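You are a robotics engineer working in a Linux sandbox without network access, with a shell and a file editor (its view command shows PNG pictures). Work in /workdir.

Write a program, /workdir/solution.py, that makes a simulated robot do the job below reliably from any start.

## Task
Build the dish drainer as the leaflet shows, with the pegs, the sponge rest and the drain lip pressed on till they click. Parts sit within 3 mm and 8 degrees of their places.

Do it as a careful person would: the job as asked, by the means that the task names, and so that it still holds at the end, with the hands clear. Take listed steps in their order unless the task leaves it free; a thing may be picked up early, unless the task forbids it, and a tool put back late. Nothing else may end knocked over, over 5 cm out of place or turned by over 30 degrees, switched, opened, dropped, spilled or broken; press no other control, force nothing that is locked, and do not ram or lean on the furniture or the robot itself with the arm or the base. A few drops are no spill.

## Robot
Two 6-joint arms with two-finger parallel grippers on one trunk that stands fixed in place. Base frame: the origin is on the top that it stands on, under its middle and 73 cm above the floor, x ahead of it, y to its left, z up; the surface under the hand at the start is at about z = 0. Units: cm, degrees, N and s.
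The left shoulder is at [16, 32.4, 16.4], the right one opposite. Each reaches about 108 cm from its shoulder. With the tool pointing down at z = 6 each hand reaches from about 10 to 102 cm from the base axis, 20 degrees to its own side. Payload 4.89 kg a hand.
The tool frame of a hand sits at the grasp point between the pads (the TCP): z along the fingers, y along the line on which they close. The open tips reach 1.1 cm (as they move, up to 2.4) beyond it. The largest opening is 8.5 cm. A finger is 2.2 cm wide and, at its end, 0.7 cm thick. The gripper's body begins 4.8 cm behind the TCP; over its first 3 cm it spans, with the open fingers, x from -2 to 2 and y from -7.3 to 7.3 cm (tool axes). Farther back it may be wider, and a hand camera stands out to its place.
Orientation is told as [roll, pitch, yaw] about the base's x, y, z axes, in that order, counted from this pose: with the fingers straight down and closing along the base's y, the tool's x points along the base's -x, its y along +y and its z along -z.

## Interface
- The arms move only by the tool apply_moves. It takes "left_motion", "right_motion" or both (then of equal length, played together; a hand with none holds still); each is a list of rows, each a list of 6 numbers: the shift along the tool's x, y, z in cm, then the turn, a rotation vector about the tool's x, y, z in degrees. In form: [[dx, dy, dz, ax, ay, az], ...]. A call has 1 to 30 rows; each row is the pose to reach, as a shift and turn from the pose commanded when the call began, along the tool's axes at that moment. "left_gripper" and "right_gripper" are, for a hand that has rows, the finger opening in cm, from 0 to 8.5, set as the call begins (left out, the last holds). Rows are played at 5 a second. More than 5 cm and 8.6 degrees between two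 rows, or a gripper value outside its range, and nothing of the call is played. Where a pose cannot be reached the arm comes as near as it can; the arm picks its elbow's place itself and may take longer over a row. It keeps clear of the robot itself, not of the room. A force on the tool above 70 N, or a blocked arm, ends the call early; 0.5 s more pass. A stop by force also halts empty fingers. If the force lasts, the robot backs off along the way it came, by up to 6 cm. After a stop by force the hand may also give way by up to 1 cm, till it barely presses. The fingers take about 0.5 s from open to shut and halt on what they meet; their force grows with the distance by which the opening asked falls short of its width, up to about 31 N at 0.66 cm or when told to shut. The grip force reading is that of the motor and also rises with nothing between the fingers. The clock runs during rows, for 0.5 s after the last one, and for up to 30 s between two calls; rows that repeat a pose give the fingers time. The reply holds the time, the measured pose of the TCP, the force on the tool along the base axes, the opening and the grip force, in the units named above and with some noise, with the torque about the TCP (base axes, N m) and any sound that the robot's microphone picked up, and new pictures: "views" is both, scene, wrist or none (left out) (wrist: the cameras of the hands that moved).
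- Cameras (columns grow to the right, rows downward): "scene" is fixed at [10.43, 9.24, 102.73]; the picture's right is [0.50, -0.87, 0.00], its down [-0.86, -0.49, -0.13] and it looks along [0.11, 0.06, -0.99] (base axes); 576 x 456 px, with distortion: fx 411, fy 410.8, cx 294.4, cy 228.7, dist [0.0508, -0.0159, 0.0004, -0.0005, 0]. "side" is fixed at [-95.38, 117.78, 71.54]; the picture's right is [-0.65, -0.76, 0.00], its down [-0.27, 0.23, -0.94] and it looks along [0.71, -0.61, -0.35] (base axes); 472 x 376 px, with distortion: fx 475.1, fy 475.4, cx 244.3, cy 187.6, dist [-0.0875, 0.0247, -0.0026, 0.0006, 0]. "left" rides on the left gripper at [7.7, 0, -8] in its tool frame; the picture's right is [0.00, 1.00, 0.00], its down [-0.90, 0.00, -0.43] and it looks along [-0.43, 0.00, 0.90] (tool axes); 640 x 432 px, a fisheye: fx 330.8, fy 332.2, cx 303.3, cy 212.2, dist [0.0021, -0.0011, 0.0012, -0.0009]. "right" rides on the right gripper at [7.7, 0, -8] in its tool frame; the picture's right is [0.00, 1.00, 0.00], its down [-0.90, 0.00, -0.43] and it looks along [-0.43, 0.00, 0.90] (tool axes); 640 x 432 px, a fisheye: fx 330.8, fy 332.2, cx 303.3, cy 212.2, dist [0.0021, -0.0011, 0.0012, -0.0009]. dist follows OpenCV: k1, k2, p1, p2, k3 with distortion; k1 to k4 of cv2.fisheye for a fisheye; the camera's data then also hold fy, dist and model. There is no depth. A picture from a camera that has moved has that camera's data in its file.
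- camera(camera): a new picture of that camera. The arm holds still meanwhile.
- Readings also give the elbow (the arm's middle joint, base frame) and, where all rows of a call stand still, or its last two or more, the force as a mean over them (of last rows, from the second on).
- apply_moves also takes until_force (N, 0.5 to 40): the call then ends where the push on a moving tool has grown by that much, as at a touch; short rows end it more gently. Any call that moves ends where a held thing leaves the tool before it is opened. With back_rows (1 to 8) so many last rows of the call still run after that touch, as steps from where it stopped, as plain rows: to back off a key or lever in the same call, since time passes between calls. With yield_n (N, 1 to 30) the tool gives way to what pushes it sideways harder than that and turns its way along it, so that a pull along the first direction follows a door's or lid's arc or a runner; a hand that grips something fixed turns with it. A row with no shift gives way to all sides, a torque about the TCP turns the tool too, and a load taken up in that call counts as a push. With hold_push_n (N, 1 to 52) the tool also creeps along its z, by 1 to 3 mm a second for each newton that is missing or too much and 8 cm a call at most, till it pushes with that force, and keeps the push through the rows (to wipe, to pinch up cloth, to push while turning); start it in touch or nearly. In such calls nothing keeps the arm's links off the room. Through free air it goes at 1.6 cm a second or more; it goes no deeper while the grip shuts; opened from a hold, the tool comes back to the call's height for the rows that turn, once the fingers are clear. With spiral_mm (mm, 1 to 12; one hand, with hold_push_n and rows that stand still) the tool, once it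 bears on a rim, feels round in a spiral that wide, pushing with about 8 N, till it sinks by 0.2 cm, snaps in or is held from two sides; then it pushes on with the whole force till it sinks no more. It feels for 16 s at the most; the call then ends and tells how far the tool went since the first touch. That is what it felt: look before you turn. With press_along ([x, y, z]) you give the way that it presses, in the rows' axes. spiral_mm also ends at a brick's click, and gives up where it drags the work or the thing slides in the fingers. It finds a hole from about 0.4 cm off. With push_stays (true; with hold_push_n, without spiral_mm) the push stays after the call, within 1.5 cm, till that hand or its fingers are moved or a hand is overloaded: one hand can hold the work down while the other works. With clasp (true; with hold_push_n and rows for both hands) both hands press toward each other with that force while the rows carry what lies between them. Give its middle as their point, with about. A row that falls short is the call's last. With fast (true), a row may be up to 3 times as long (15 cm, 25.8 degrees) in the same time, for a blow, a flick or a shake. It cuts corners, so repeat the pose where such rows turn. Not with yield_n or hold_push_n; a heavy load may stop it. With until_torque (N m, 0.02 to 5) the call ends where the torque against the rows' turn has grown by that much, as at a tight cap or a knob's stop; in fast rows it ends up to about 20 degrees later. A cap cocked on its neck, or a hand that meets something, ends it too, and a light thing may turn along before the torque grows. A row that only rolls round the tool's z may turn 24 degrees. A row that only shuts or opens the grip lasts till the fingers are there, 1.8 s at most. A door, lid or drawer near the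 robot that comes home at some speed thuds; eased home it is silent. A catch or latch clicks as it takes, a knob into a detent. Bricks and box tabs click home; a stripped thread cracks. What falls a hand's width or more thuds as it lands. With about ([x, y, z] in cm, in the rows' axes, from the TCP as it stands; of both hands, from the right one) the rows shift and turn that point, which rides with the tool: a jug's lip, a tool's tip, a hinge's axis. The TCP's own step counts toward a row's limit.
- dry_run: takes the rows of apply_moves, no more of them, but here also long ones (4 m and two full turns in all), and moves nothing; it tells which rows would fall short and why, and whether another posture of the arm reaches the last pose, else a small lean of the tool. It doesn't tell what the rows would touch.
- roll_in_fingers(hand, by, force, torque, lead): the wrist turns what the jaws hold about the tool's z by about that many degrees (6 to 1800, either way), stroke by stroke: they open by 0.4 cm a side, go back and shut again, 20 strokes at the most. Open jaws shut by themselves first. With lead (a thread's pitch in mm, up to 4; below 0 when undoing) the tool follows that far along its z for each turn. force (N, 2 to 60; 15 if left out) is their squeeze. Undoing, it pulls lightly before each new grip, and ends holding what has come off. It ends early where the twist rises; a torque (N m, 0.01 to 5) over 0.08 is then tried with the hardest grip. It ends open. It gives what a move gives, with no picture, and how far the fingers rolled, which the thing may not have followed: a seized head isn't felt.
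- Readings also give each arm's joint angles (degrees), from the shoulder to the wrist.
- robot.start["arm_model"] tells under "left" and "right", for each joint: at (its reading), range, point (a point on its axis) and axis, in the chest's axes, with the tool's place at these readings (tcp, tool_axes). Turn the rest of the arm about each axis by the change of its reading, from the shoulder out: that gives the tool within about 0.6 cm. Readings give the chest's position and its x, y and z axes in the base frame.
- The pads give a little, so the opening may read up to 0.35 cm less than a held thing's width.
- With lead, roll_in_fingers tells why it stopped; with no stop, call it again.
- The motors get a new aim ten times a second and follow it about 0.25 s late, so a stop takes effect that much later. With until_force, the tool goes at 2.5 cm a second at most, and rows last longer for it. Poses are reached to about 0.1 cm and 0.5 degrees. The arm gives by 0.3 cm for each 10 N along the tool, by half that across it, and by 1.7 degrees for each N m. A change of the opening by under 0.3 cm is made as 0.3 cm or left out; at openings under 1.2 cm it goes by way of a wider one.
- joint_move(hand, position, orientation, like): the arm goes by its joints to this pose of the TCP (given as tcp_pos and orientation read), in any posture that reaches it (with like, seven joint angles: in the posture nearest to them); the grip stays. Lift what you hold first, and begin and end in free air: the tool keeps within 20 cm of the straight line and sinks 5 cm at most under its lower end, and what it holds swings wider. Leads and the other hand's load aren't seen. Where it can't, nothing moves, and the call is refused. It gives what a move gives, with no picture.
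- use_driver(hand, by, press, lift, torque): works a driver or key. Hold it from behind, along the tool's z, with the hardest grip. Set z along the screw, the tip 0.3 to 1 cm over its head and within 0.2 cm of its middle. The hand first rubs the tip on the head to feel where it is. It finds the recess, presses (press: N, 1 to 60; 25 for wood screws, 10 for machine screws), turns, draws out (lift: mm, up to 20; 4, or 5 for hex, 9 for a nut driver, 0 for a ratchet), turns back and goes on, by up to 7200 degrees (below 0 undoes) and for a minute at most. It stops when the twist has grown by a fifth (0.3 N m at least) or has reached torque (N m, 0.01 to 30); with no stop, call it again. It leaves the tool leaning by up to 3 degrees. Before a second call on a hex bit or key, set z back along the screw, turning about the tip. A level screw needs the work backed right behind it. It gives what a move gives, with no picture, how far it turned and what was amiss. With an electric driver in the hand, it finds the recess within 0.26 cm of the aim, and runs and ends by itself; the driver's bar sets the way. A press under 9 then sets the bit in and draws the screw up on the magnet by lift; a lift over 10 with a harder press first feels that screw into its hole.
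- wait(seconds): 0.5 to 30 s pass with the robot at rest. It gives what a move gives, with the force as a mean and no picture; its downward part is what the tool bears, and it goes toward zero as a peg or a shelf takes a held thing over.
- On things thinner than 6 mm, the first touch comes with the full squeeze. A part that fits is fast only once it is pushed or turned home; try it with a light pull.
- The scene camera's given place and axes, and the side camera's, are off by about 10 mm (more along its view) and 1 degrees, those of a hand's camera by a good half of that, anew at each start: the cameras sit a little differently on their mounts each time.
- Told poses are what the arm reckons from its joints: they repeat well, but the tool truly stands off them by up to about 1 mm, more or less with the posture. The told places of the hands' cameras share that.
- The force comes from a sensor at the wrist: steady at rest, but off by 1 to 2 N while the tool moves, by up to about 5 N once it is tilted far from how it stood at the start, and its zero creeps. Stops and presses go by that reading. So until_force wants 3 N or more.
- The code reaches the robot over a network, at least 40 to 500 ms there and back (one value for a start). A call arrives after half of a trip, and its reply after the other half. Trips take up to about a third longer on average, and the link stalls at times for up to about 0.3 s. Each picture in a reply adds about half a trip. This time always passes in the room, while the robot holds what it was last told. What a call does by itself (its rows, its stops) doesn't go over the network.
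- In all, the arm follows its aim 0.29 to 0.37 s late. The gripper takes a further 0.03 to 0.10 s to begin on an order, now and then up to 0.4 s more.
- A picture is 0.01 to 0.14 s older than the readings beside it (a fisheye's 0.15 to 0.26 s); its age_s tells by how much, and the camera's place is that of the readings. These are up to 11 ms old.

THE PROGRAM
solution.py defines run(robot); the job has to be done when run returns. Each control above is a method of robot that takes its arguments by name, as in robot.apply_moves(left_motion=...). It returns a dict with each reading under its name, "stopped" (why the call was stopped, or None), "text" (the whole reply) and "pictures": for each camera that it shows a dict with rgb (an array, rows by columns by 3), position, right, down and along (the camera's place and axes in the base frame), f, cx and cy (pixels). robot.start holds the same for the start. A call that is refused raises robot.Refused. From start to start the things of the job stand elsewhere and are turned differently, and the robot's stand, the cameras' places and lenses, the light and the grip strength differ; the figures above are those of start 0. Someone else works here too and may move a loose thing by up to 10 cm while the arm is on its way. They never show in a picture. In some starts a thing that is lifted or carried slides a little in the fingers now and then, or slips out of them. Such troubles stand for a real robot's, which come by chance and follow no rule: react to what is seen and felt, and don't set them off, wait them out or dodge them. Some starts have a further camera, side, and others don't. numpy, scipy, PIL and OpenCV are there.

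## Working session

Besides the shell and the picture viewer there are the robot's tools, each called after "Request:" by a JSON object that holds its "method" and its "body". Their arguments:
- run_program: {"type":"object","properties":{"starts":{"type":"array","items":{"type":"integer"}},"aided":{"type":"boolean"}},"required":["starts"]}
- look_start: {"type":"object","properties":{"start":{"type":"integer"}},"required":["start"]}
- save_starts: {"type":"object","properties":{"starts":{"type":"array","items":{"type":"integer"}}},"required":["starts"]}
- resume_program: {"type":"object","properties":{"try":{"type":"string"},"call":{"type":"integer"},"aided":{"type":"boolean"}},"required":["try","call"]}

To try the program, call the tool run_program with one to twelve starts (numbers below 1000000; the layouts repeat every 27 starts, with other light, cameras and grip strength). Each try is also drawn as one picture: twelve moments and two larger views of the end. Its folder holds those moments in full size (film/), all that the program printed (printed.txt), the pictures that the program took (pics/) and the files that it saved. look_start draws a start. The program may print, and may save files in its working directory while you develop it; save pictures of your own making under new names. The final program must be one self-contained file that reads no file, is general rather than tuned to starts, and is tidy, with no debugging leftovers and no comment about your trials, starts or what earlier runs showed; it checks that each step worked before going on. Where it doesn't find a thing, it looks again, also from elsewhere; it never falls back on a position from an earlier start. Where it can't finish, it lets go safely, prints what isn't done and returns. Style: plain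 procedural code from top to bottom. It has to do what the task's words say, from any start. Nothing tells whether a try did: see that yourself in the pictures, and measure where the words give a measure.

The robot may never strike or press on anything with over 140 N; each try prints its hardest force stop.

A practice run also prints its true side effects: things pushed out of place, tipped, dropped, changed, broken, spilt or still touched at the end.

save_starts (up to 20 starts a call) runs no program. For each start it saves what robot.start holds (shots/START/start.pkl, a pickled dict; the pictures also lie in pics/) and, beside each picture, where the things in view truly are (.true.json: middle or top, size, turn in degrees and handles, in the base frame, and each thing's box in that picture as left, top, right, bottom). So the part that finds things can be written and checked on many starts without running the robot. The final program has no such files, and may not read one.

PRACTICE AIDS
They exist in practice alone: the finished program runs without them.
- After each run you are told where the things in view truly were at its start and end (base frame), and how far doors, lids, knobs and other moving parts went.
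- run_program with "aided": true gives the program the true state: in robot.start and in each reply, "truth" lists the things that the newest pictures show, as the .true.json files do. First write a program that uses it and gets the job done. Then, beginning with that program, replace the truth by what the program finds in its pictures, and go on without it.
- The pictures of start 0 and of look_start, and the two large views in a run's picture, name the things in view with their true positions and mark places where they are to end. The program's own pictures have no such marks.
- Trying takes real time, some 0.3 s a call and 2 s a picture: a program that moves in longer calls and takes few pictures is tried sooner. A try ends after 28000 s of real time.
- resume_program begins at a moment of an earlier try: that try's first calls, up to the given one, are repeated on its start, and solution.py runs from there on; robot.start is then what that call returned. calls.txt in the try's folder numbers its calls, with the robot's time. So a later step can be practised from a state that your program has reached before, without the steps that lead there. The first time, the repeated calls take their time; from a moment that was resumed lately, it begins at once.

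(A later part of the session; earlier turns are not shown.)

Request:
{"method": "run_program", "body": {"starts": [0,1,2,3,13,14,15,16,17,18,19,20], "aided": true}}

```text
start 0: the program ran to its end; ended at 1119 s after 371 calls; force stops 0; side effects: none; picture: runs/029_start0/film.png
truly, at the start (base frame, cm): drainer base middle [16.5, 20.5, 1.5], turned 15.0 degrees; plate hoop middle [27.6, 56.2, 4.8], turned -100.0 degrees; plate hoop middle [27.0, 52.7, 4.8], turned -100.0 degrees; plate hoop middle [26.4, 49.1, 4.8], turned -100.0 degrees; plate hoop middle [25.8, 45.6, 4.8], turned -100.0 degrees; cutlery holder middle [11.6, -16.8, 4.3], turned 92.0 degrees; cutlery divider middle [25.8, -16.0, 5.4], turned -110.0 degrees; bottle peg middle [36.5, 54.7, 6.3], turned 80.0 degrees; bottle peg middle [35.9, 51.1, 6.3], turned 80.0 degrees; bottle peg middle [35.3, 47.6, 6.3], turned 80.0 degrees; bottle peg middle [34.6, 44.0, 6.3], turned 80.0 degrees; sponge rest middle [30.7, -3.4, 1.4], turned 148.0 degrees; drain lip middle [39.2, 14.3, 0.8], turned -82.0 degrees; packing block middle [29.2, 50.5, 1.6], turned -100.0 degrees; drainer leaflet middle [55.3, 16.8, 13.3], turned -86.0 degrees; filter housing middle [29.0, 74.9, 6.2], turned 90.0 degrees
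truly, at the end (base frame, cm): drainer base middle [16.5, 20.5, 1.5], turned 15.0 degrees; plate hoop middle [2.8, 18.4, 5.0], turned -165.0 degrees; plate hoop middle [6.1, 19.3, 5.0], turned -165.0 degrees; plate hoop middle [9.4, 20.1, 5.0], turned -165.0 degrees; plate hoop middle [12.6, 21.0, 5.0], turned -165.0 degrees; cutlery holder middle [27.1, 28.3, 6.3], turned -165.0 degrees; cutlery divider middle [27.2, 28.3, 7.4], turned 15.0 degrees; bottle peg middle [23.2, 18.1, 6.5], turned 14.0 degrees; bottle peg middle [17.9, 16.7, 6.5], turned -15.0 degrees; bottle peg middle [21.0, 26.3, 6.5], turned 19.0 degrees; bottle peg middle [15.7, 24.9, 6.5], turned -46.0 degrees; sponge rest middle [29.5, 19.3, 3.4], turned -165.0 degrees; drain lip middle [10.5, 9.3, 2.8], turned 15.0 degrees
The dish drainer is built.
[170  540.4] TROUBLE hoop 2 in insert INJECTED drop at [28.46 48.61 20.73]
[292  830.7] TROUBLE peg 3 in insert INJECTED drop at [28.2  34.06 22.18]
[371 1119.1] END mm li1 re1 ho1 di2 ho0 ho1 ho1 ho0 pe1 pe1 pe1 pe1
[371 1119.1] END cpu 300

start 1: the program ran to its end; ended at 782 s after 259 calls; force stops 0; side effects: none; picture: runs/029_start1/film.png
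truly, at the start (base frame, cm): drainer base middle [31.9, 15.8, 1.5], turned -89.0 degrees; plate hoop middle [32.7, 49.0, 4.8], turned -95.0 degrees; plate hoop middle [32.4, 45.4, 4.8], turned -95.0 degrees; plate hoop middle [32.1, 41.8, 4.8], turned -95.0 degrees; plate hoop middle [31.8, 38.2, 4.8], turned -95.0 degrees; cutlery holder middle [13.5, 11.0, 4.3], turned 23.0 degrees; cutlery divider middle [39.7, -15.8, 5.4], turned -57.0 degrees; bottle peg middle [41.7, 48.2, 6.3], turned 85.0 degrees; bottle peg middle [41.4, 44.6, 6.3], turned 85.0 degrees; bottle peg middle [41.1, 41.0, 6.3], turned 85.0 degrees; bottle peg middle [40.8, 37.4, 6.3], turned 85.0 degrees; sponge rest middle [35.8, -5.1, 1.4], turned -85.0 degrees; drain lip middle [15.5, -24.0, 0.8], turned -164.0 degrees; filter housing middle [34.0, 87.5, 6.2], turned 90.0 degrees; drainer leaflet middle [56.2, 10.4, 13.3], turned -91.0 degrees; filter housing middle [34.0, 78.7, 6.2], turned 90.0 degrees
truly, at the end (base frame, cm): drainer base middle [31.9, 15.7, 1.5], turned -89.0 degrees; plate hoop middle [33.4, 19.3, 5.0], turned -89.0 degrees; plate hoop middle [27.6, -6.7, 0.3], turned -114.0 degrees; plate hoop middle [32.0, 42.1, 4.8], turned -96.0 degrees; plate hoop middle [31.6, 38.5, 4.8], turned -96.0 degrees; cutlery holder middle [36.8, 3.6, 6.3], turned 91.0 degrees; cutlery divider middle [36.8, 3.6, 7.4], turned -89.0 degrees; bottle peg middle [41.7, 48.4, 6.3], turned 84.0 degrees; bottle peg middle [41.3, 44.8, 6.3], turned 84.0 degrees; bottle peg middle [41.0, 41.2, 6.3], turned 84.0 degrees; bottle peg middle [40.6, 37.6, 6.3], turned 84.0 degrees; sponge rest middle [27.5, 3.5, 3.4], turned -90.0 degrees; drain lip middle [22.5, 24.3, 2.8], turned -90.0 degrees
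Stopped, as no clear way for the right hand. Not fitted: hoop 2, hoop 3, hoop 4, peg 1, peg 2, peg 3, peg 4.
[ 50  217.5]   >> shift STEP cpu 137
[ 86  326.2] TROUBLE rest in pick the rest is not where it was
[195  582.8] TROUBLE hoop 2 in insert INJECTED drop at [33.02 30.35 17.68]
[220  664.2]   >> take_lying STEP cpu 188
[229  698.4] TROUBLE hoop 2 in hand_over the hoop 2 cannot be passed to the left hand
[232  706.3]   >> put_back STEP cpu 194
[232  706.3] TROUBLE hoop 2 in travel no clear way for the right hand
[235  714.0]   >> put_back STEP cpu 196
[235  714.0] TROUBLE hoop 2 in travel no clear way for the right hand
[238  721.6]   >> put_back STEP cpu 198
[238  721.6] TROUBLE hoop 2 in travel no clear way for the right hand
[241  729.2]   >> put_back STEP cpu 201
[241  729.2] TROUBLE hoop 2 in travel no clear way for the right hand
[244  736.8]   >> put_back STEP cpu 203
[244  736.8] TROUBLE hoop 2 in travel no clear way for the right hand
[247  744.9]   >> put_back STEP cpu 205
[247  744.9] TROUBLE hoop 2 in travel no clear way for the right hand
[250  752.6]   >> put_back STEP cpu 208
[250  752.6] TROUBLE hoop 2 in travel no clear way for the right hand
[253  760.6]   >> put_back STEP cpu 210
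[253  760.6] TROUBLE hoop 2 in travel no clear way for the right hand
[253  760.6]   >> put_back STEP cpu 210
[253  760.6] TROUBLE hoop 2 in travel no clear way for the right hand
[259  781.2] END mm li1 re2 ho1 di1 ho91 ho68 ho34 ho1 pe225 pe256 pe279 pe305
[259  781.2] END cpu 210

start 2: the program ran to its end; ended at 1010 s after 348 calls; force stops 0; side effects: none; picture: runs/029_start2/film.png
truly, at the start (base frame, cm): drainer base middle [30.2, -29.1, 1.5], turned -41.0 degrees; plate hoop middle [20.7, 6.0, 4.8], turned -65.0 degrees; plate hoop middle [22.3, 2.7, 4.8], turned -65.0 degrees; plate hoop middle [23.8, -0.5, 4.8], turned -65.0 degrees; plate hoop middle [25.3, -3.8, 4.8], turned -65.0 degrees; cutlery holder middle [55.1, -56.3, 4.3], turned -45.0 degrees; cutlery divider middle [34.1, -56.6, 5.4], turned -68.0 degrees; bottle peg middle [28.9, 9.8, 6.3], turned 115.0 degrees; bottle peg middle [30.4, 6.5, 6.3], turned 115.0 degrees; bottle peg middle [31.9, 3.3, 6.3], turned 115.0 degrees; bottle peg middle [33.5, 0.0, 6.3], turned 115.0 degrees; sponge rest middle [19.5, -56.3, 1.4], turned 126.0 degrees; drain lip middle [37.8, -67.0, 0.8], turned -107.0 degrees; drainer leaflet middle [59.7, -27.6, 13.3], turned -91.0 degrees; packing block middle [25.3, 2.2, 1.6], turned -65.0 degrees; filter housing middle [34.0, 29.9, 6.2], turned 90.0 degrees
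truly, at the end (base frame, cm): drainer base middle [30.2, -29.0, 1.5], turned -41.0 degrees; plate hoop middle [28.4, -25.5, 5.0], turned -40.0 degrees; plate hoop middle [20.7, -18.8, 5.0], turned -41.0 degrees; plate hoop middle [25.9, -23.2, 5.0], turned -40.0 degrees; plate hoop middle [23.3, -21.0, 5.0], turned -40.0 degrees; cutlery holder middle [42.6, -33.4, 6.3], turned -41.0 degrees; cutlery divider middle [42.5, -33.4, 7.4], turned -41.0 degrees; bottle peg middle [37.5, -29.3, 6.5], turned 47.0 degrees; bottle peg middle [33.4, -25.7, 6.5], turned 49.0 degrees; bottle peg middle [32.0, -35.8, 6.5], turned -112.0 degrees; bottle peg middle [27.8, -32.2, 6.5], turned 48.0 degrees; sponge rest middle [36.5, -40.3, 3.4], turned 139.0 degrees; drain lip middle [17.6, -30.3, 2.8], turned -41.0 degrees
The dish drainer is built.
[155  478.1] TROUBLE hoop 2 in insert INJECTED drop at [22.18  2.72 17.73]
[285  798.2] TROUBLE peg 3 in insert INJECTED drop at [ 31.98 -35.83  22.21]
[348 1009.4] END mm li1 re2 ho0 di1 ho1 ho1 ho1 ho1 pe1 pe0 pe1 pe1
[348 1009.4] END cpu 223

start 3: the program ran to its end; ended at 1125 s after 412 calls; force stops 0; side effects: none; picture: runs/029_start3/film.png
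truly, at the start (base frame, cm): drainer base middle [32.3, -17.6, 1.5], turned -84.0 degrees; plate hoop middle [19.3, 20.5, 4.8], turned -114.0 degrees; plate hoop middle [17.8, 17.2, 4.8], turned -114.0 degrees; plate hoop middle [16.4, 13.9, 4.8], turned -114.0 degrees; plate hoop middle [14.9, 10.6, 4.8], turned -114.0 degrees; cutlery holder middle [8.1, -15.9, 4.3], turned -175.0 degrees; cutlery divider middle [35.2, -46.9, 5.4], turned -80.0 degrees; bottle peg middle [27.5, 16.8, 6.3], turned 66.0 degrees; bottle peg middle [26.1, 13.5, 6.3], turned 66.0 degrees; bottle peg middle [24.6, 10.2, 6.3], turned 66.0 degrees; bottle peg middle [23.2, 6.9, 6.3], turned 66.0 degrees; sponge rest middle [49.3, -44.5, 1.4], turned 7.0 degrees; drain lip middle [24.2, -55.3, 0.8], turned -89.0 degrees; drainer leaflet middle [60.1, -5.4, 13.3], turned -91.0 degrees; slotted block middle [35.2, -46.9, 1.2], turned -80.0 degrees
truly, at the end (base frame, cm): drainer base middle [32.3, -17.7, 1.5], turned -84.0 degrees; plate hoop middle [32.4, -3.8, 5.0], turned -84.0 degrees; plate hoop middle [32.8, -7.2, 5.0], turned 96.0 degrees; plate hoop middle [33.1, -10.6, 5.0], turned -84.0 degrees; plate hoop middle [33.5, -13.9, 5.0], turned -84.0 degrees; cutlery holder middle [38.3, -29.4, 6.3], turned 96.0 degrees; cutlery divider middle [38.3, -29.4, 7.4], turned -84.0 degrees; bottle peg middle [36.9, -17.5, 6.5], turned 36.0 degrees; bottle peg middle [37.4, -23.0, 6.5], turned 5.0 degrees; bottle peg middle [28.4, -18.4, 6.5], turned 40.0 degrees; bottle peg middle [29.0, -23.9, 6.5], turned 5.0 degrees; sponge rest middle [29.0, -30.3, 3.4], turned 95.0 degrees; drain lip middle [22.2, -10.0, 2.8], turned -84.0 degrees
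The dish drainer is built.
[162  462.9] TROUBLE hoop 2 in insert INJECTED drop at [24.32  6.63 20.7 ]
[185  544.8]   >> take_lying STEP cpu 188
[195  578.6] TROUBLE hoop 2 in follow the hoop 2 slipped out of the fingers
[216  647.6]   >> take_lying STEP cpu 214
[349  947.2] TROUBLE peg 3 in insert INJECTED drop at [ 28.36 -18.4   22.13]
[412 1125.1] END mm li1 re2 ho1 di1 ho1 ho1 ho0 ho1 pe1 pe0 pe0 pe1
[412 1125.1] END cpu 279

start 13: the program ran to its end; ended at 1486 s after 479 calls; force stops 0; side effects: none; picture: runs/029_start13/film.png
truly, at the start (base frame, cm): drainer base middle [22.5, 18.4, 1.5], turned -172.0 degrees; plate hoop middle [23.1, 50.5, 4.8], turned -77.0 degrees; plate hoop middle [23.9, 47.0, 4.8], turned -77.0 degrees; plate hoop middle [24.7, 43.5, 4.8], turned -77.0 degrees; plate hoop middle [25.5, 40.0, 4.8], turned -77.0 degrees; cutlery holder middle [44.2, -12.5, 4.3], turned -16.0 degrees; cutlery divider middle [34.9, -19.6, 5.4], turned -95.0 degrees; bottle peg middle [31.8, 52.6, 6.3], turned 103.0 degrees; bottle peg middle [32.6, 49.0, 6.3], turned 103.0 degrees; bottle peg middle [33.5, 45.5, 6.3], turned 103.0 degrees; bottle peg middle [34.3, 42.0, 6.3], turned 103.0 degrees; sponge rest middle [18.2, -3.6, 1.4], turned -21.0 degrees; drain lip middle [30.2, -6.1, 0.8], turned -89.0 degrees; drainer leaflet middle [52.7, 18.0, 13.3], turned -92.0 degrees; filter housing middle [34.0, 69.9, 6.2], turned 90.0 degrees; packing block middle [26.8, 45.8, 1.6], turned -77.0 degrees
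truly, at the end (base frame, cm): drainer base middle [22.5, 18.4, 1.5], turned -172.0 degrees; plate hoop middle [36.3, 18.9, 5.0], turned -172.0 degrees; plate hoop middle [33.0, 18.4, 5.0], turned -172.0 degrees; plate hoop middle [29.6, 17.9, 5.0], turned -171.0 degrees; plate hoop middle [26.2, 17.4, 5.0], turned -172.0 degrees; cutlery holder middle [11.1, 11.8, 6.3], turned 8.0 degrees; cutlery divider middle [11.1, 11.8, 7.4], turned 9.0 degrees; bottle peg middle [22.9, 13.9, 6.5], turned 9.0 degrees; bottle peg middle [17.4, 13.1, 6.5], turned 8.0 degrees; bottle peg middle [21.6, 22.4, 6.5], turned -13.0 degrees; bottle peg middle [16.2, 21.5, 6.5], turned 38.0 degrees; sponge rest middle [9.7, 21.1, 3.4], turned 9.0 degrees; drain lip middle [29.7, 28.8, 2.8], turned -172.0 degrees
The dish drainer is built.
[150  457.6] TROUBLE hoop 2 in insert INJECTED drop at [30.79 25.13 17.69]
[198  663.2]   >> take_lying STEP cpu 221
[326  984.3] TROUBLE peg 3 in insert INJECTED drop at [21.61 22.36 22.15]
[345 1050.0]   >> take_lying STEP cpu 265
[421 1307.7] TROUBLE peg 3 in insert the peg 3 does not go in
[467 1444.5]   >> return_to STEP cpu 292
[479 1485.8] END mm li2 re0 ho1 di1 ho1 ho0 ho0 ho1 pe1 pe1 pe0 pe1
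[479 1485.8] END cpu 301

start 14: the program ran to its end; ended at 5662 s after 1441 calls; force stops 0; side effects: none; picture: runs/029_start14/film.png
truly, at the start (base frame, cm): drainer base middle [18.3, -3.7, 1.5], turned 82.0 degrees; plate hoop middle [15.2, 30.4, 4.8], turned -73.0 degrees; plate hoop middle [16.3, 27.0, 4.8], turned -73.0 degrees; plate hoop middle [17.4, 23.6, 4.8], turned -73.0 degrees; plate hoop middle [18.5, 20.1, 4.8], turned -73.0 degrees; cutlery holder middle [28.9, -26.5, 4.3], turned 141.0 degrees; cutlery divider middle [42.2, -37.6, 5.4], turned -125.0 degrees; bottle peg middle [23.8, 33.1, 6.3], turned 107.0 degrees; bottle peg middle [24.9, 29.7, 6.3], turned 107.0 degrees; bottle peg middle [26.0, 26.3, 6.3], turned 107.0 degrees; bottle peg middle [27.0, 22.8, 6.3], turned 107.0 degrees; sponge rest middle [36.7, -6.5, 1.4], turned 86.0 degrees; drain lip middle [24.4, -38.3, 0.8], turned 179.0 degrees; drainer leaflet middle [56.9, -5.0, 13.3], turned -90.0 degrees; slotted block middle [42.2, -37.6, 1.2], turned -125.0 degrees
truly, at the end (base frame, cm): drainer base middle [18.2, -3.6, 1.5], turned 82.0 degrees; plate hoop middle [16.3, -6.9, 5.0], turned -98.0 degrees; plate hoop middle [15.9, -10.4, 5.0], turned -98.0 degrees; plate hoop middle [15.4, -13.7, 5.0], turned -98.0 degrees; plate hoop middle [14.9, -17.1, 5.0], turned -98.0 degrees; cutlery holder middle [15.1, 9.2, 6.3], turned -97.0 degrees; cutlery divider middle [15.0, 9.2, 7.4], turned -97.0 degrees; bottle peg middle [23.0, 1.6, 6.5], turned 86.0 degrees; bottle peg middle [22.3, -3.9, 6.5], turned 85.0 degrees; bottle peg middle [-9.1, 32.9, 0.6], turned 95.0 degrees; bottle peg middle [27.1, 22.8, 6.3], turned 107.0 degrees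; sponge rest middle [24.3, 7.9, 3.4], turned 82.0 degrees; drain lip middle [26.3, -13.4, 2.8], turned 82.0 degrees
Stopped, as the peg 3 is nowhere to be seen. Not fitted: peg 3, peg 4.
[157  431.1] TROUBLE hoop 2 in insert INJECTED drop at [ 15.8  -10.3   17.66]
[166  457.5]   >> return_to STEP cpu 170
[271  721.8] TROUBLE peg 3 in insert INJECTED drop at [14.56  2.8  22.11]
[402 1265.3] TROUBLE peg 3 in find_fallen the peg 3 is nowhere to be seen
[532 1810.2] TROUBLE peg 3 in find_fallen the peg 3 is nowhere to be seen
[667 2388.0] TROUBLE peg 3 in find_fallen the peg 3 is nowhere to be seen
[791 2917.1] TROUBLE peg 3 in find_fallen the peg 3 is nowhere to be seen
[915 3441.2] TROUBLE peg 3 in find_fallen the peg 3 is nowhere to be seen
[1044 3980.4] TROUBLE peg 3 in find_fallen the peg 3 is nowhere to be seen
[1173 4522.6] TROUBLE peg 3 in find_fallen the peg 3 is nowhere to be seen
[1309 5096.2] TROUBLE peg 3 in find_fallen the peg 3 is nowhere to be seen
[1439 5646.5] TROUBLE peg 3 in find_fallen the peg 3 is nowhere to be seen
[1441 5662.2] END mm li3 re1 ho1 di2 ho1 ho1 ho2 ho1 pe86 pe1 pe85 pe0
[1441 5662.2] END cpu 1596

start 15: the program ran to its end; ended at 844 s after 330 calls; force stops 0; side effects: none; picture: runs/029_start15/film.png
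truly, at the start (base frame, cm): drainer base middle [19.6, -0.4, 1.5], turned -98.0 degrees; plate hoop middle [36.0, 36.9, 4.8], turned -91.0 degrees; plate hoop middle [35.9, 33.3, 4.8], turned -91.0 degrees; plate hoop middle [35.9, 29.7, 4.8], turned -91.0 degrees; plate hoop middle [35.9, 26.1, 4.8], turned -91.0 degrees; cutlery holder middle [23.2, -25.6, 4.3], turned 24.0 degrees; cutlery divider middle [39.9, -28.9, 5.4], turned -76.0 degrees; bottle peg middle [45.0, 36.8, 6.3], turned 89.0 degrees; bottle peg middle [44.9, 33.2, 6.3], turned 89.0 degrees; bottle peg middle [44.9, 29.6, 6.3], turned 89.0 degrees; bottle peg middle [44.9, 26.0, 6.3], turned 89.0 degrees; sponge rest middle [37.0, -18.7, 1.4], turned 140.0 degrees; drain lip middle [26.1, -35.2, 0.8], turned 35.0 degrees; drainer leaflet middle [54.1, -2.1, 13.3], turned -94.0 degrees; slotted block middle [39.9, -28.9, 1.2], turned -76.0 degrees; packing block middle [38.5, 31.5, 1.6], turned -91.0 degrees
truly, at the end (base frame, cm): drainer base middle [19.6, -0.4, 1.5], turned -98.0 degrees; plate hoop middle [21.7, 2.9, 5.0], turned -98.0 degrees; plate hoop middle [22.2, 6.3, 5.0], turned -98.0 degrees; plate hoop middle [22.7, 9.7, 5.0], turned -98.0 degrees; plate hoop middle [23.1, 13.0, 5.0], turned -98.0 degrees; cutlery holder middle [22.7, -13.2, 6.3], turned 82.0 degrees; cutlery divider middle [22.7, -13.2, 7.4], turned -98.0 degrees; bottle peg middle [24.1, -1.4, 6.5], turned 21.0 degrees; bottle peg middle [15.7, -0.1, 6.5], turned 21.0 degrees; bottle peg middle [23.3, -6.9, 6.5], turned 29.0 degrees; bottle peg middle [14.9, -5.6, 6.5], turned 52.0 degrees; sponge rest middle [13.5, -11.9, 3.4], turned 82.0 degrees; drain lip middle [11.7, 9.5, 2.8], turned -99.0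 degrees
The dish drainer is built.
[151  416.9] TROUBLE hoop 2 in insert INJECTED drop at [35.89 33.18 17.65]
[264  652.6] TROUBLE peg 3 in insert INJECTED drop at [23.26 -6.8  22.11]
[330  844.2] END mm li1 re1 ho1 di1 ho1 ho2 ho1 ho1 pe1 pe1 pe1 pe1
[330  844.2] END cpu 227

start 16: the program ran to its end; ended at 5705 s after 1550 calls; force stops 0; side effects: none; picture: runs/029_start16/film.png
truly, at the start (base frame, cm): drainer base middle [29.2, 10.9, 1.5], turned -94.0 degrees; plate hoop middle [26.6, 43.7, 4.8], turned -86.0 degrees; plate hoop middle [26.9, 40.1, 4.8], turned -86.0 degrees; plate hoop middle [27.1, 36.6, 4.8], turned -86.0 degrees; plate hoop middle [27.4, 33.0, 4.8], turned -86.0 degrees; cutlery holder middle [36.6, -14.1, 4.3], turned -152.0 degrees; cutlery divider middle [33.1, -25.6, 5.4], turned -115.0 degrees; bottle peg middle [35.6, 44.4, 6.3], turned 94.0 degrees; bottle peg middle [35.9, 40.8, 6.3], turned 94.0 degrees; bottle peg middle [36.1, 37.2, 6.3], turned 94.0 degrees; bottle peg middle [36.4, 33.6, 6.3], turned 94.0 degrees; sponge rest middle [21.3, -12.4, 1.4], turned 120.0 degrees; drain lip middle [11.1, -27.6, 0.8], turned -13.0 degrees; drainer leaflet middle [56.3, 11.7, 13.3], turned -91.0 degrees; slotted block middle [33.1, -25.6, 1.2], turned -115.0 degrees; packing block middle [29.6, 38.5, 1.6], turned -86.0 degrees
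truly, at the end (base frame, cm): drainer base middle [29.2, 10.9, 1.5], turned -94.0 degrees; plate hoop middle [31.0, 14.4, 5.0], turned 86.0 degrees; plate hoop middle [31.2, 17.7, 5.0], turned 85.0 degrees; plate hoop middle [31.5, 21.1, 5.0], turned 85.0 degrees; plate hoop middle [31.8, 24.5, 5.0], turned -94.0 degrees; cutlery holder middle [33.1, -1.7, 6.3], turned -95.0 degrees; cutlery divider middle [33.2, -1.7, 7.4], turned -95.0 degrees; bottle peg middle [33.3, 4.7, 6.5], turned 27.0 degrees; bottle peg middle [33.7, 10.2, 6.5], turned 26.0 degrees; bottle peg middle [25.2, 10.9, 6.5], turned 74.0 degrees; bottle peg middle [24.8, 5.4, 6.5], turned -5.0 degrees; sponge rest middle [23.8, -1.0, 3.4], turned 86.0 degrees; drain lip middle [20.7, 20.2, 2.8], turned -94.0 degrees
The dish drainer is built.
[ 36  127.6]   >> shift STEP cpu 142
[ 64  236.1] TROUBLE lip in follow the lip slipped out of the fingers
[119  397.4] TROUBLE holder in inspect_holder the holder's ribs cannot be seen
[209  590.4] TROUBLE holder in insert the holder does not go in
[306  824.4] TROUBLE hoop 2 in insert INJECTED drop at [29.03 29.33 17.69]
[332  906.7]   >> take_lying STEP cpu 297
[405 1080.3] TROUBLE hoop 4 in follow the hoop 4 slipped out of the fingers
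[484 1262.3] TROUBLE peg 3 in insert INJECTED drop at [24.83  5.41 22.08]
[626 1845.7] TROUBLE peg 3 in find_fallen the peg 3 is nowhere to be seen
[703 2162.7]   >> take_lying STEP cpu 618
[703 2162.7] TROUBLE peg 3 in take_lying there is no way to take the peg 3
[857 2847.6] TROUBLE peg 3 in find_fallen the peg 3 is nowhere to be seen
[896 3007.5]   >> take_lying STEP cpu 912
[896 3007.5] TROUBLE peg 3 in take_lying there is no way to take the peg 3
[941 3201.0]   >> take_lying STEP cpu 984
[941 3201.0] TROUBLE peg 3 in take_lying there is no way to take the peg 3
[999 3424.4]   >> take_lying STEP cpu 1046
[999 3424.4] TROUBLE peg 3 in take_lying there is no way to take the peg 3
[1142 4025.5] TROUBLE peg 3 in find_fallen the peg 3 is nowhere to be seen
[1292 4649.9] TROUBLE peg 3 in find_fallen the peg 3 is nowhere to be seen
[1335 4820.8]   >> take_lying STEP cpu 1495
[1335 4820.8] TROUBLE peg 3 in take_lying there is no way to take the peg 3
[1381 5013.2]   >> take_lying STEP cpu 1561
[1381 5013.2] TROUBLE peg 3 in take_lying there is no way to take the peg 3
[1505 5567.7]   >> take_lying STEP cpu 1757
[1550 5705.2] END mm li0 re1 ho1 di1 ho2 ho1 ho1 ho1 pe1 pe0 pe1 pe0
[1550 5705.2] END cpu 1780

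start 17: the program ran to its end; ended at 3039 s after 839 calls; force stops 0; side effects: none; picture: runs/029_start17/film.png
truly, at the start (base frame, cm): drainer base middle [24.1, 4.7, 1.5], turned -6.0 degrees; plate hoop middle [23.8, 36.1, 4.8], turned -88.0 degrees; plate hoop middle [24.0, 32.5, 4.8], turned -88.0 degrees; plate hoop middle [24.1, 28.9, 4.8], turned -88.0 degrees; plate hoop middle [24.3, 25.3, 4.8], turned -88.0 degrees; cutlery holder middle [19.1, -15.6, 4.3], turned -32.0 degrees; cutlery divider middle [46.1, -22.7, 5.4], turned -87.0 degrees; bottle peg middle [32.8, 36.5, 6.3], turned 92.0 degrees; bottle peg middle [33.0, 32.9, 6.3], turned 92.0 degrees; bottle peg middle [33.1, 29.3, 6.3], turned 92.0 degrees; bottle peg middle [33.3, 25.7, 6.3], turned 92.0 degrees; sponge rest middle [34.7, -14.9, 1.4], turned 139.0 degrees; drain lip middle [45.3, -41.6, 0.8], turned -108.0 degrees; drainer leaflet middle [54.1, 5.6, 13.3], turned -94.0 degrees; slotted block middle [46.1, -22.7, 1.2], turned -87.0 degrees; packing block middle [26.6, 30.8, 1.6], turned -88.0 degrees
truly, at the end (base frame, cm): drainer base middle [24.0, 4.7, 1.5], turned -6.0 degrees; plate hoop middle [20.5, 6.6, 5.0], turned 174.0 degrees; plate hoop middle [17.2, 7.0, 5.0], turned -6.0 degrees; plate hoop middle [13.8, 7.3, 5.0], turned 174.0 degrees; plate hoop middle [10.4, 7.7, 5.0], turned 174.0 degrees; cutlery holder middle [36.7, 8.1, 6.3], turned -6.0 degrees; cutlery divider middle [36.7, 8.1, 7.4], turned -6.0 degrees; bottle peg middle [29.3, 0.1, 6.5], turned -7.0 degrees; bottle peg middle [23.8, 0.7, 6.5], turned -7.0 degrees; bottle peg middle [30.2, 8.6, 6.5], turned 109.0 degrees; bottle peg middle [24.8, 9.1, 6.5],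 turned 114.0 degrees; sponge rest middle [35.6, -1.1, 3.4], turned 174.0 degrees; drain lip middle [14.3, -3.5, 2.8], turned -6.0 degrees
The dish drainer is built.
[153  451.2] TROUBLE hoop 2 in insert INJECTED drop at [17.1   7.04 17.7 ]
[173  521.1]   >> take_lying STEP cpu 179
[185  565.2] TROUBLE hoop 2 in follow the hoop 2 slipped out of the fingers
[208  647.6]   >> take_lying STEP cpu 205
[208  647.6] TROUBLE hoop 2 in take_lying there is no way to take the hoop 2
[231  741.1]   >> take_lying STEP cpu 229
[231  741.1] TROUBLE hoop 2 in take_lying there is no way to take the hoop 2
[254  834.4]   >> take_lying STEP cpu 254
[386 1150.9] TROUBLE peg 3 in insert INJECTED drop at [31.3  16.88 22.18]
[538 1809.1] TROUBLE peg 3 in find_fallen the peg 3 is nowhere to be seen
[693 2500.4] TROUBLE peg 3 in find_fallen the peg 3 is nowhere to be seen
[778 2869.1]   >> take_lying STEP cpu 811
[839 3038.6] END mm li1 re2 ho1 di1 ho1 ho0 ho1 ho1 pe1 pe1 pe0 pe1
[839 3038.6] END cpu 831

start 18: the program ran to its end; ended at 899 s after 343 calls; force stops 0; side effects: none; picture: runs/029_start18/film.png
truly, at the start (base frame, cm): drainer base middle [18.1, 19.1, 1.5], turned -175.0 degrees; plate hoop middle [29.4, 49.5, 4.8], turned -112.0 degrees; plate hoop middle [28.1, 46.1, 4.8], turned -112.0 degrees; plate hoop middle [26.7, 42.8, 4.8], turned -112.0 degrees; plate hoop middle [25.4, 39.5, 4.8], turned -112.0 degrees; cutlery holder middle [22.5, 2.5, 4.3], turned 89.0 degrees; cutlery divider middle [36.5, -20.3, 5.4], turned -89.0 degrees; bottle peg middle [37.8, 46.2, 6.3], turned 68.0 degrees; bottle peg middle [36.4, 42.8, 6.3], turned 68.0 degrees; bottle peg middle [35.1, 39.5, 6.3], turned 68.0 degrees; bottle peg middle [33.8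, 36.1, 6.3], turned 68.0 degrees; sponge rest middle [42.2, 2.1, 1.4], turned 117.0 degrees; drain lip middle [30.7, 0.2, 0.8], turned 150.0 degrees; filter housing middle [34.0, 69.9, 6.2], turned 90.0 degrees; drainer leaflet middle [61.0, 17.5, 13.3], turned -90.0 degrees; filter housing middle [34.0, 78.7, 6.2], turned 90.0 degrees
truly, at the end (base frame, cm): drainer base middle [18.1, 19.0, 1.5], turned -175.0 degrees; plate hoop middle [32.0, 18.7, 5.0], turned -175.0 degrees; plate hoop middle [28.6, 18.4, 5.0], turned -175.0 degrees; plate hoop middle [25.2, 18.2, 5.0], turned -175.0 degrees; plate hoop middle [21.8, 17.8, 5.0], turned -175.0 degrees; cutlery holder middle [6.3, 13.2, 6.3], turned 5.0 degrees; cutlery divider middle [6.3, 13.2, 7.4], turned -175.0 degrees; bottle peg middle [18.2, 14.5, 6.5], turned -25.0 degrees; bottle peg middle [12.7, 14.0, 6.5], turned -26.0 degrees; bottle peg middle [17.5, 23.0, 6.5], turned 37.0 degrees; bottle peg middle [12.0, 22.5, 6.5], turned 35.0 degrees; sponge rest middle [5.6, 22.5, 3.4], turned -175.0 degrees; drain lip middle [26.0, 29.0, 2.8], turned -175.0 degrees
The dish drainer is built.
[ 50  212.5]   >> shift STEP cpu 161
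[177  515.6] TROUBLE hoop 2 in insert INJECTED drop at [28.04 46.05 16.99]
[292  771.0] TROUBLE peg 3 in insert INJECTED drop at [32.06 36.73 22.19]
[343  898.5] END mm li1 re2 ho1 di1 ho0 ho0 ho1 ho0 pe0 pe1 pe0 pe0
[343  898.5] END cpu 233

start 19: the program ran to its end; ended at 4212 s after 1122 calls; force stops 0; side effects: none; picture: runs/029_start19/film.png
truly, at the start (base frame, cm): drainer base middle [19.6, 5.2, 1.5], turned 76.0 degrees; plate hoop middle [32.8, 41.7, 4.8], turned -113.0 degrees; plate hoop middle [31.4, 38.4, 4.8], turned -113.0 degrees; plate hoop middle [29.9, 35.1, 4.8], turned -113.0 degrees; plate hoop middle [28.5, 31.8, 4.8], turned -113.0 degrees; cutlery holder middle [39.0, -19.5, 4.3], turned 162.0 degrees; cutlery divider middle [28.4, -28.7, 5.4], turned -52.0 degrees; bottle peg middle [41.1, 38.1, 6.3], turned 67.0 degrees; bottle peg middle [39.6, 34.8, 6.3], turned 67.0 degrees; bottle peg middle [38.2, 31.5, 6.3], turned 67.0 degrees; bottle peg middle [36.8, 28.2, 6.3], turned 67.0 degrees; sponge rest middle [42.0, 0.8, 1.4], turned 129.0 degrees; drain lip middle [9.9, -18.7, 0.8], turned -32.0 degrees; drainer leaflet middle [60.3, 12.7, 13.3], turned -89.0 degrees; packing block middle [33.0, 35.8, 1.6], turned -113.0 degrees; filter housing middle [34.0, 59.9, 6.2], turned 90.0 degrees
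truly, at the end (base frame, cm): drainer base middle [19.7, 5.1, 1.5], turned 76.0 degrees; plate hoop middle [16.5, -1.3, 5.0], turned -104.0 degrees; plate hoop middle [3.1, -27.2, 0.3], turned 156.0 degrees; plate hoop middle [15.7, -4.6, 5.0], turned -104.0 degrees; plate hoop middle [14.9, -7.9, 5.0], turned -104.0 degrees; cutlery holder middle [18.0, 18.2, 6.3], turned -104.0 degrees; cutlery divider middle [17.9, 18.2, 7.4], turned 76.0 degrees; bottle peg middle [23.7, 4.5, 6.5], turned -14.0 degrees; bottle peg middle [24.9, 9.8, 6.5], turned 16.0 degrees; bottle peg middle [15.4, 6.5, 6.5], turned 36.0 degrees; bottle peg middle [16.7, 11.8, 6.5], turned 18.0 degrees; sponge rest middle [27.0, 15.9, 3.4], turned 76.0 degrees; drain lip middle [26.5, -5.5, 2.8], turned 76.0 degrees
Stopped, as there is no way to take the hoop 2. Not fitted: hoop 2.
[156  470.6] TROUBLE hoop 2 in insert INJECTED drop at [18.92  6.08 20.63]
[340  909.5] TROUBLE peg 3 in insert INJECTED drop at [34.03 27.07 22.2 ]
[359  975.8]   >> take_lying STEP cpu 228
[436 1264.8]   >> push_home STEP cpu 234
[449 1300.8] TROUBLE peg 3 in check_seat the peg 3 is not in its seat
[468 1366.6]   >> take_lying STEP cpu 258
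[529 1529.0]   >> return_to STEP cpu 269
[546 1575.8] TROUBLE hoop 1 in check_seat the hoop 2 is not in its seat
[683 2201.3]   >> take_lying STEP cpu 485
[683 2201.3] TROUBLE hoop 2 in take_lying there is no way to take the hoop 2
[696 2261.4]   >> take_lying STEP cpu 508
[696 2261.4] TROUBLE hoop 2 in take_lying there is no way to take the hoop 2
[727 2405.9]   >> take_lying STEP cpu 563
[730 2425.4] TROUBLE hoop 2 in pick the hoop 2 is not where it was
[749 2499.2]   >> take_lying STEP cpu 597
[749 2499.2] TROUBLE hoop 2 in take_lying there is no way to take the hoop 2
[786 2666.2]   >> take_lying STEP cpu 663
[786 2666.2] TROUBLE hoop 2 in take_lying there is no way to take the hoop 2
[823 2838.4]   >> take_lying STEP cpu 730
[826 2857.3] TROUBLE hoop 2 in pick the hoop 2 is not where it was
[971 3513.2]   >> take_lying STEP cpu 969
[971 3513.2] TROUBLE hoop 2 in take_lying there is no way to take the hoop 2
[981 3559.5]   >> take_lying STEP cpu 988
[981 3559.5] TROUBLE hoop 2 in take_lying there is no way to take the hoop 2
[1059 3921.6]   >> take_lying STEP cpu 1103
[1063 3946.6] TROUBLE hoop 2 in pick the hoop 2 is not where it was
[1120 4194.4]   >> take_lying STEP cpu 1196
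[1120 4194.4] TROUBLE hoop 2 in take_lying there is no way to take the hoop 2
[1122 4211.5] END mm li1 re1 ho1 di1 ho0 ho0 ho1 ho34 pe0 pe1 pe0 pe1
[1122 4211.5] END cpu 1197

start 20: the program ran to its end; ended at 1549 s after 419 calls; force stops 0; side effects: none; picture: runs/029_start20/film.png
truly, at the start (base frame, cm): drainer base middle [27.3, 9.5, 1.5], turned 0.0 degrees; plate hoop middle [21.1, 33.4, 4.8], turned -87.0 degrees; plate hoop middle [21.3, 29.8, 4.8], turned -87.0 degrees; plate hoop middle [21.5, 26.2, 4.8], turned -87.0 degrees; plate hoop middle [21.7, 22.6, 4.8], turned -87.0 degrees; cutlery holder middle [17.7, -10.9, 4.3], turned -65.0 degrees; cutlery divider middle [29.2, -29.2, 5.4], turned -57.0 degrees; bottle peg middle [30.1, 33.9, 6.3], turned 93.0 degrees; bottle peg middle [30.3, 30.3, 6.3], turned 93.0 degrees; bottle peg middle [30.5, 26.7, 6.3], turned 93.0 degrees; bottle peg middle [30.7, 23.1, 6.3], turned 93.0 degrees; sponge rest middle [38.7, -17.6, 1.4], turned -116.0 degrees; drain lip middle [18.1, -31.9, 0.8], turned -151.0 degrees; drainer leaflet middle [60.6, 8.6, 13.3], turned -92.0 degrees; slotted block middle [29.2, -29.2, 1.2], turned -57.0 degrees; packing block middle [24.0, 28.1, 1.6], turned -87.0 degrees
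truly, at the end (base frame, cm): drainer base middle [27.2, 9.4, 1.5], turned 0.0 degrees; plate hoop middle [23.6, 10.9, 5.0], turned -180.0 degrees; plate hoop middle [20.2, 10.9, 5.0], turned -179.0 degrees; plate hoop middle [16.8, 10.9, 5.0], turned 0.0 degrees; plate hoop middle [13.5, 10.8, 5.0], turned -180.0 degrees; cutlery holder middle [39.5, 14.2, 6.3], turned 0.0 degrees; cutlery divider middle [39.4, 14.2, 7.4], turned 0.0 degrees; bottle peg middle [33.1, 5.4, 6.5], turned 0.0 degrees; bottle peg middle [27.6, 5.4, 6.5], turned 0.0 degrees; bottle peg middle [31.5, 10.5, 2.7], turned 170.0 degrees; bottle peg middle [30.7, 23.1, 6.3], turned 93.0 degrees; sponge rest middle [39.5, 5.0, 3.4], turned 1.0 degrees; drain lip middle [18.6, 0.1, 2.8], turned 0.0 degrees
Stopped, as there is no way to take the peg 4. Not fitted: peg 3, peg 4.
[ 50  232.2]   >> shift STEP cpu 183
[182  614.2] TROUBLE hoop 2 in insert INJECTED drop at [21.23 29.8  17.7 ]
[302  950.8] TROUBLE peg 3 in insert INJECTED drop at [33.05 13.99 22.16]
[327 1037.0]   >> take_lying STEP cpu 274
[327 1037.0] TROUBLE peg 3 in take_lying there is no way to take the peg 3
[352 1133.9]   >> take_lying STEP cpu 298
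[352 1133.9] TROUBLE peg 3 in take_lying there is no way to take the peg 3
[377 1232.3]   >> take_lying STEP cpu 324
[377 1232.3] TROUBLE peg 3 in take_lying there is no way to take the peg 3
[402 1329.7]   >> take_lying STEP cpu 377
[402 1329.7] TROUBLE peg 4 in take_lying there is no way to take the peg 4
[405 1367.5]   >> take_lying STEP cpu 605
[405 1367.5] TROUBLE peg 4 in take_lying there is no way to take the peg 4
[408 1403.7]   >> take_lying STEP cpu 825
[408 1403.7] TROUBLE peg 4 in take_lying there is no way to take the peg 4
[411 1439.7]   >> take_lying STEP cpu 1064
[411 1439.7] TROUBLE peg 4 in take_lying there is no way to take the peg 4
[414 1475.9]   >> take_lying STEP cpu 1307
[414 1475.9] TROUBLE peg 4 in take_lying there is no way to take the peg 4
[417 1512.0]   >> take_lying STEP cpu 1542
[417 1512.0] TROUBLE peg 4 in take_lying there is no way to take the peg 4
[419 1548.2] END mm li2 re1 ho1 di0 ho1 ho0 ho0 ho0 pe65/89 pe1 pe53/89 pe1
[419 1548.2] END cpu 1748
```

```bash
cd /workdir && grep -H "slipped" runs/*/printed.txt | cut -c1-140 | head -40; cat src/g_lost.py
```

```text
runs/019_start3/printed.txt:[ 92  291.1] TROUBLE holder in follow the holder slipped out of the fingers
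runs/023_start16/printed.txt:[374 1732.5] TROUBLE hoop 1 in follow the hoop 1 slipped out of the fingers
runs/025_start11/printed.txt:[131  383.7] TROUBLE hoop 1 in follow the hoop 1 slipped out of the fingers
runs/025_start11/printed.txt:[205  545.1] TROUBLE hoop 4 in follow the hoop 4 slipped out of the fingers
runs/025_start23/printed.txt:[163  449.1] TROUBLE hoop 3 in follow the hoop 3 slipped out of the fingers
runs/025_start4/printed.txt:[117  347.3] TROUBLE divider in follow the divider slipped out of the fingers
runs/025_start4/printed.txt:[168  463.3] TROUBLE hoop 1 in follow the hoop 1 slipped out of the fingers
runs/025_start8/printed.txt:[377  789.8] TROUBLE holder in follow the holder slipped out of the fingers
runs/029_start16/printed.txt:[ 64  236.1] TROUBLE lip in follow the lip slipped out of the fingers
runs/029_start16/printed.txt:[405 1080.3] TROUBLE hoop 4 in follow the hoop 4 slipped out of the fingers
runs/029_start17/printed.txt:[185  565.2] TROUBLE hoop 2 in follow the hoop 2 slipped out of the fingers
runs/029_start3/printed.txt:[195  578.6] TROUBLE hoop 2 in follow the hoop 2 slipped out of the fingers


# ---------------------------------------------------------------- seeing whether a part is in place, and finding one that is not

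# How far a part in its seat may be off, along and about its own axes.
IN_SEAT = dict.fromkeys(("lip", "rest", "holder", "peg"), (0.1, 0.1, 0.3, 2, 2, 1))
IN_SEAT.update(dict.fromkeys(("hoop", "divider"), (0.05, 0.02, 0.02, 0.1, 2, 0.3)))
COLOURS = {"peg": "teal", "holder": "teal", "lip": "orange", "rest": "pale", "divider": "pale"}
BLOCKS = ("base", "pack", "stand")
# The grid on which a lost part is sought, and the directions of the lines through its points.
CELL, SIDE, PAD, LEVELS = 0.5, 84, 13, 10
DIRECTIONS = np.array([frame(turn=Z * yaw)[:3, :3] @ frame(turn=Y * tip)[:3, 2]
                       for tip, span, step in ((0, 1, 1), (22, 360, 60), (45, 360, 30), (68, 360, 20), (90, 180, 12))
                       for yaw in range(0, span, step)])


def patch_of(kind):
    points = SHAPES[kind]["edges"][:, :3]
    return points[points[:, 2] > (10.1 if kind == "peg" else -1)]


def clearness(views, kind, pose):
    """How clearly the views show a part in this pose, by its edges and its colour."""
    fit = support(views, SHAPES[kind], pose)[0]
    if kind not in COLOURS:
        return fit
    return fit * min(1, 2 * max(colour_shares(view, COLOURS[kind], [moved(pose, patch_of(kind))])[0] for view in views))


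def sitting(job, name, view):
    """How clearly the picture shows the part in its seat, and its pose there, counted from the seat."""
    view, seat, kind = veiled(job, view, name), place_of(job, name), kind_of(name)
    poses = [refine([view], SHAPES[kind], seat @ frame(turn=Y * lean), IN_SEAT[kind], (8, 5, 3, 2), seat)
             for lean in (np.arange(-4.5, 4.6, 1.5) if kind == "hoop" else [0])]
    return best_of((clearness([view], kind, pose), inverse(seat) @ pose) for pose in poses)


def seen_in_place(job, name, views):
    """The part's pose, counted from its seat, if one of the views shows it there; else None."""
    fit, pose = best_of(sitting(job, name, view) for view in views if locate(job, carrier_of(job, name), view))
    return pose if fit > 0.42 else None


def unexplained(job, view, name):
    """The view with the edges of the known things taken out; their directions are kept under "known"."""
    field = edge_field(view, 0)
    known = np.zeros_like(field)
    for other in located(job):
        model, place = SHAPES[kind_of(other)], place_of(job, other)
        if other in BLOCKS:
            model = shape([model["edges"]] + [box_edges(*solid) for solid in BULK[other]], model["solids"])
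        _, pixels, normals, _ = outline(veiled(job, view, other), model, place)
        for pixel, along, direction in zip(pixels, normals[:, ::-1] * (1, -1) * blur_for(view, place[:3, 3], 0.5), doubled(normals)):
            cv2.line(known, *np.round([pixel - along, pixel + along]).astype(int).tolist(), direction.tolist(), 5)
    new = (field * known).sum(2, keepdims=True) < 0.6 * np.linalg.norm(field, axis=2, keepdims=True)
    return dict(veiled(job, view, name), known=known, cache={0: field * new})


def novelty(views, model, pose):
    """The share of the model's visible edge points that do not run along an edge of a known thing."""
    likes = [np.zeros(1)]
    for view in views:
        _, pixels, normals, _ = outline(view, model, pose)
        likes.append((view["known"][tuple(pixels.round().astype(int).T[::-1])] * doubled(normals)).sum(1))
    return (np.concatenate(likes) < 0.6).mean()


def evidence(views, grid, colour):
    """For each of the DIRECTIONS: how well a line through each grid point follows the pictures' edges; and that colour's share."""
    forms, tinted, seeing = 0, 0, 0
    for view in views:
        pixels, seen = project(view, grid), unhidden(view, grid)
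        rates = np.stack([project(view, grid + 0.05 * axis) - pixels for axis in (X, Y, Z)], -1)
        rates /= np.linalg.norm(rates, axis=(-1, -2), keepdims=True)
        values = sample(edge_field(view, blur_for(view, grid.mean((0, 1)), 0.3)), pixels)
        cosine, sine = np.moveaxis(values, -1, 0) * seen / np.hypot(np.linalg.norm(values, axis=-1), 0.4)
        field = np.moveaxis([[-cosine, -sine], [-sine, cosine]], (0, 1), (-2, -1))
        forms = forms + 2 * rates.swapaxes(-1, -2) @ field @ rates / len(views)
        tinted = tinted + seen * (sample(cv2.blur(coloured(view, colour).astype(np.float32), (5, 5)), pixels) if colour else 1)
        seeing = seeing + seen
    lines = (DIRECTIONS[:, None] * DIRECTIONS[..., None]).reshape(-1, 9).astype(np.float32) @ forms.reshape(-1, 9).T.astype(np.float32)
    return lines, ((tinted / np.maximum(seeing, 2)) ** 3).ravel().astype(np.float32)


def attitudes(kind):
    """All the ways in which a part can lie, coarsely, with its middle over the origin and its lowest point at z = 0."""
    model = SHAPES[kind]
    for tip, yaw in product(range(0, 181, 15), range(0, 360, 12)):
        for spin in np.arange(0, 360 / len(FITS[kind][2]), 15 / (np.sin(np.radians(tip)) + 1e-3)):
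            pose = frame(turn=Z * yaw) @ frame(turn=Y * tip) @ frame(turn=Z * spin)
            yield frame(-moved(pose, model["middle"]) * (1, 1, 0) - Z * moved(pose, model["edges"][:, :3])[:, 2].min()) @ pose


def plausibility(job, name, pose):
    """1 if a part could lie in this pose; less if it would topple, and less again if it is sunk into the table or a block."""
    model = SHAPES[kind_of(name)]
    points, radii = moved(pose, model["edges"][:, :3]), np.abs(model["edges"][:, 9])
    blocks = [(place_of(job, block), SHAPES[block]["solids"]) for block in BLOCKS if block in located(job)]
    solid, any_thing = (np.minimum(points[:, 2], box_gaps(points[:, None], 0, things)) - radii for things in (blocks, obstacles(job)))
    feet = points[any_thing < 0.45, :2].astype(np.float32)
    stable = len(feet) and cv2.pointPolygonTest(cv2.convexHull(feet), moved(pose, model["middle"])[:2].tolist(), True) > -1
    return (1 if stable else 0.7) * (1 if (solid < -0.45).mean() < 0.15 and points[:, 2].min() > -0.45 else 0.6)


def mouth_shows(views, pose):
    """Whether the holder's end that is uneven in its light is the one that this pose takes for its mouth."""
    x, y = np.meshgrid(*[np.arange(-2, 2.1, 0.25)] * 2)
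    total = 0
    for view, (z, outward) in product(views, ((8.48, 1), (0, -1))):
        face = moved(pose, np.dstack([x, y, np.full_like(x, z)]))
        facing = outward * unit(moved(inverse(pose), view["camera"][:3, 3]) - z * Z)[2]
        seen = unhidden(view, face)
        if facing > 0.12 and seen.mean() > 0.6:
            total += facing * outward * (np.log(sample(view["image"], project(view, face)).mean(2)[seen] + 5).std() - 0.1)
    return total >= 0


def candidates(views, kind, spot):
    """Poses near that spot in which a part would follow the pictures' edges best, all unlike each other."""
    model, patch, eye = SHAPES[kind], patch_of(kind), np.mean([view["camera"][:3, 3] for view in views], 0) - spot
    z, y, x = np.mgrid[:LEVELS + 2 * PAD, :SIDE, :SIDE] * CELL
    grid = np.stack([x + spot[0] - SIDE * CELL / 2, y + spot[1] - SIDE * CELL / 2, z + 0.25], -1).reshape(-1, SIDE, 3)
    (lines, colours), stride, margin = evidence(views, grid, COLOURS.get(kind)), (1, SIDE, SIDE * SIDE), PAD * (1 + SIDE)
    inner = (np.abs(grid - spot)[..., :2].max(-1) < (SIDE / 2 - PAD) * CELL).ravel()[:LEVELS * SIDE * SIDE]
    edges, tints = RANDOM.permutation(model["edges"])[:120], (patch.mean(0) + RANDOM.permutation(patch)[:6]) / 2
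    found = []
    for pose in attitudes(kind):
        shown = edges[~blocked(edges[:, :3], moved(inverse(pose), eye), model["solids"] * (kind != "hoop"))][:48]
        starts = (moved(pose, np.r_[shown[:, :3], tints]) / CELL).round().astype(int) @ stride + margin
        scores = np.zeros(len(inner), np.float32)
        for start, direction in zip(starts, np.abs(shown[:, 3:6] @ pose[:3, :3].T @ DIRECTIONS.T).argmax(1)):
            scores += lines[direction, start:start + len(inner)]
        scores *= 0.3 + sum(colours[start:start + len(inner)] for start in starts[len(shown):]) / len(tints)
        scores = np.roll(scores, margin) * inner
        found.append((scores.max() / max(len(shown), 32), frame(grid.reshape(-1, 3)[scores.argmax()]) @ pose))
    chosen = []
    for _, pose in sorted(found, key=lambda item: -item[0]):
        points = moved(pose, edges[:, :3])
        if len(chosen) < 10 and all(cKDTree(moved(other, model["edges"][:, :3])).query(points)[0].mean() > 0.6 for other in chosen):
            chosen.append(pose)
    return chosen


def hunt(job, name, views, spot):
    """The best match for a part that lies anyhow near that spot, as (merit, pose)."""
    kind, model, views = kind_of(name), SHAPES[kind_of(name)], [unexplained(job, view, name) for view in views]

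    def judged(start):
        pose = settle(views, model, start)
        merit = clearness(views, kind, pose) * min(1, 1.2 * novelty(views, model, pose)) * plausibility(job, name, pose)
        merit *= 0.6 if kind == "holder" and not mouth_shows(views, pose) else 1
        return (merit - 0.3) * np.sqrt(support(views, model, pose)[1]), (merit, pose)

    fitted = [judged(pose) for pose in candidates(views, kind, spot)]
    for _, (merit, pose) in sorted(fitted, key=lambda item: -item[0])[:2]:
        fitted += [judged(pose @ frame(model["middle"], 180 * axis) @ frame(-model["middle"])) for axis in (X, Y, Z) if merit > 0.3]
    return best_of(fitted)[1]


def find_fallen(job, name, spot, near):
    """Look for a lost part: in its seat and in its slot if these are close by, then ever farther round that point."""
    middle, near = SHAPES[kind_of(name)]["middle"], near * (1, 1, 0)
    for thing in [{"on": "base", "pose": level(*spot)}] + [dict(home) for key, home in HOMES.items() if key == name]:
        job["things"][name] = thing
        point = moved(place_of(job, name), middle)
        if np.linalg.norm((point - near)[:2]) < 16 and seen_in_place(job, name, look_around(job, point, 24, (-60, 0, 60))) is not None:
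            return
    job["things"][name] = {"on": None, "pose": None}
    tiles = [near + (x, y, 0) for x, y in product(np.arange(-4, 5) * 19, repeat=2) if 6 < near[0] + x < 66 and abs(near[1] + y) < 64]
    for tile in sorted(tiles, key=lambda tile: np.linalg.norm(tile - near))[:16]:
        for distance, needed in ((32, 0.3), (25, 0.38), (22, 0.46)):
            views = look_around(job, tile, distance, (-70, 0, 70))
            merit, pose = hunt(job, name, views, tile) if len(views) > 1 else (0, None)
            if merit < needed:
                break
            tile = moved(pose, middle) * (1, 1, 0)
            if distance == 22 or distance == 25 and merit > 0.55:
                job["things"][name]["pose"] = pose
                return
    raise Trouble(f"the {name} is nowhere to be seen")
```

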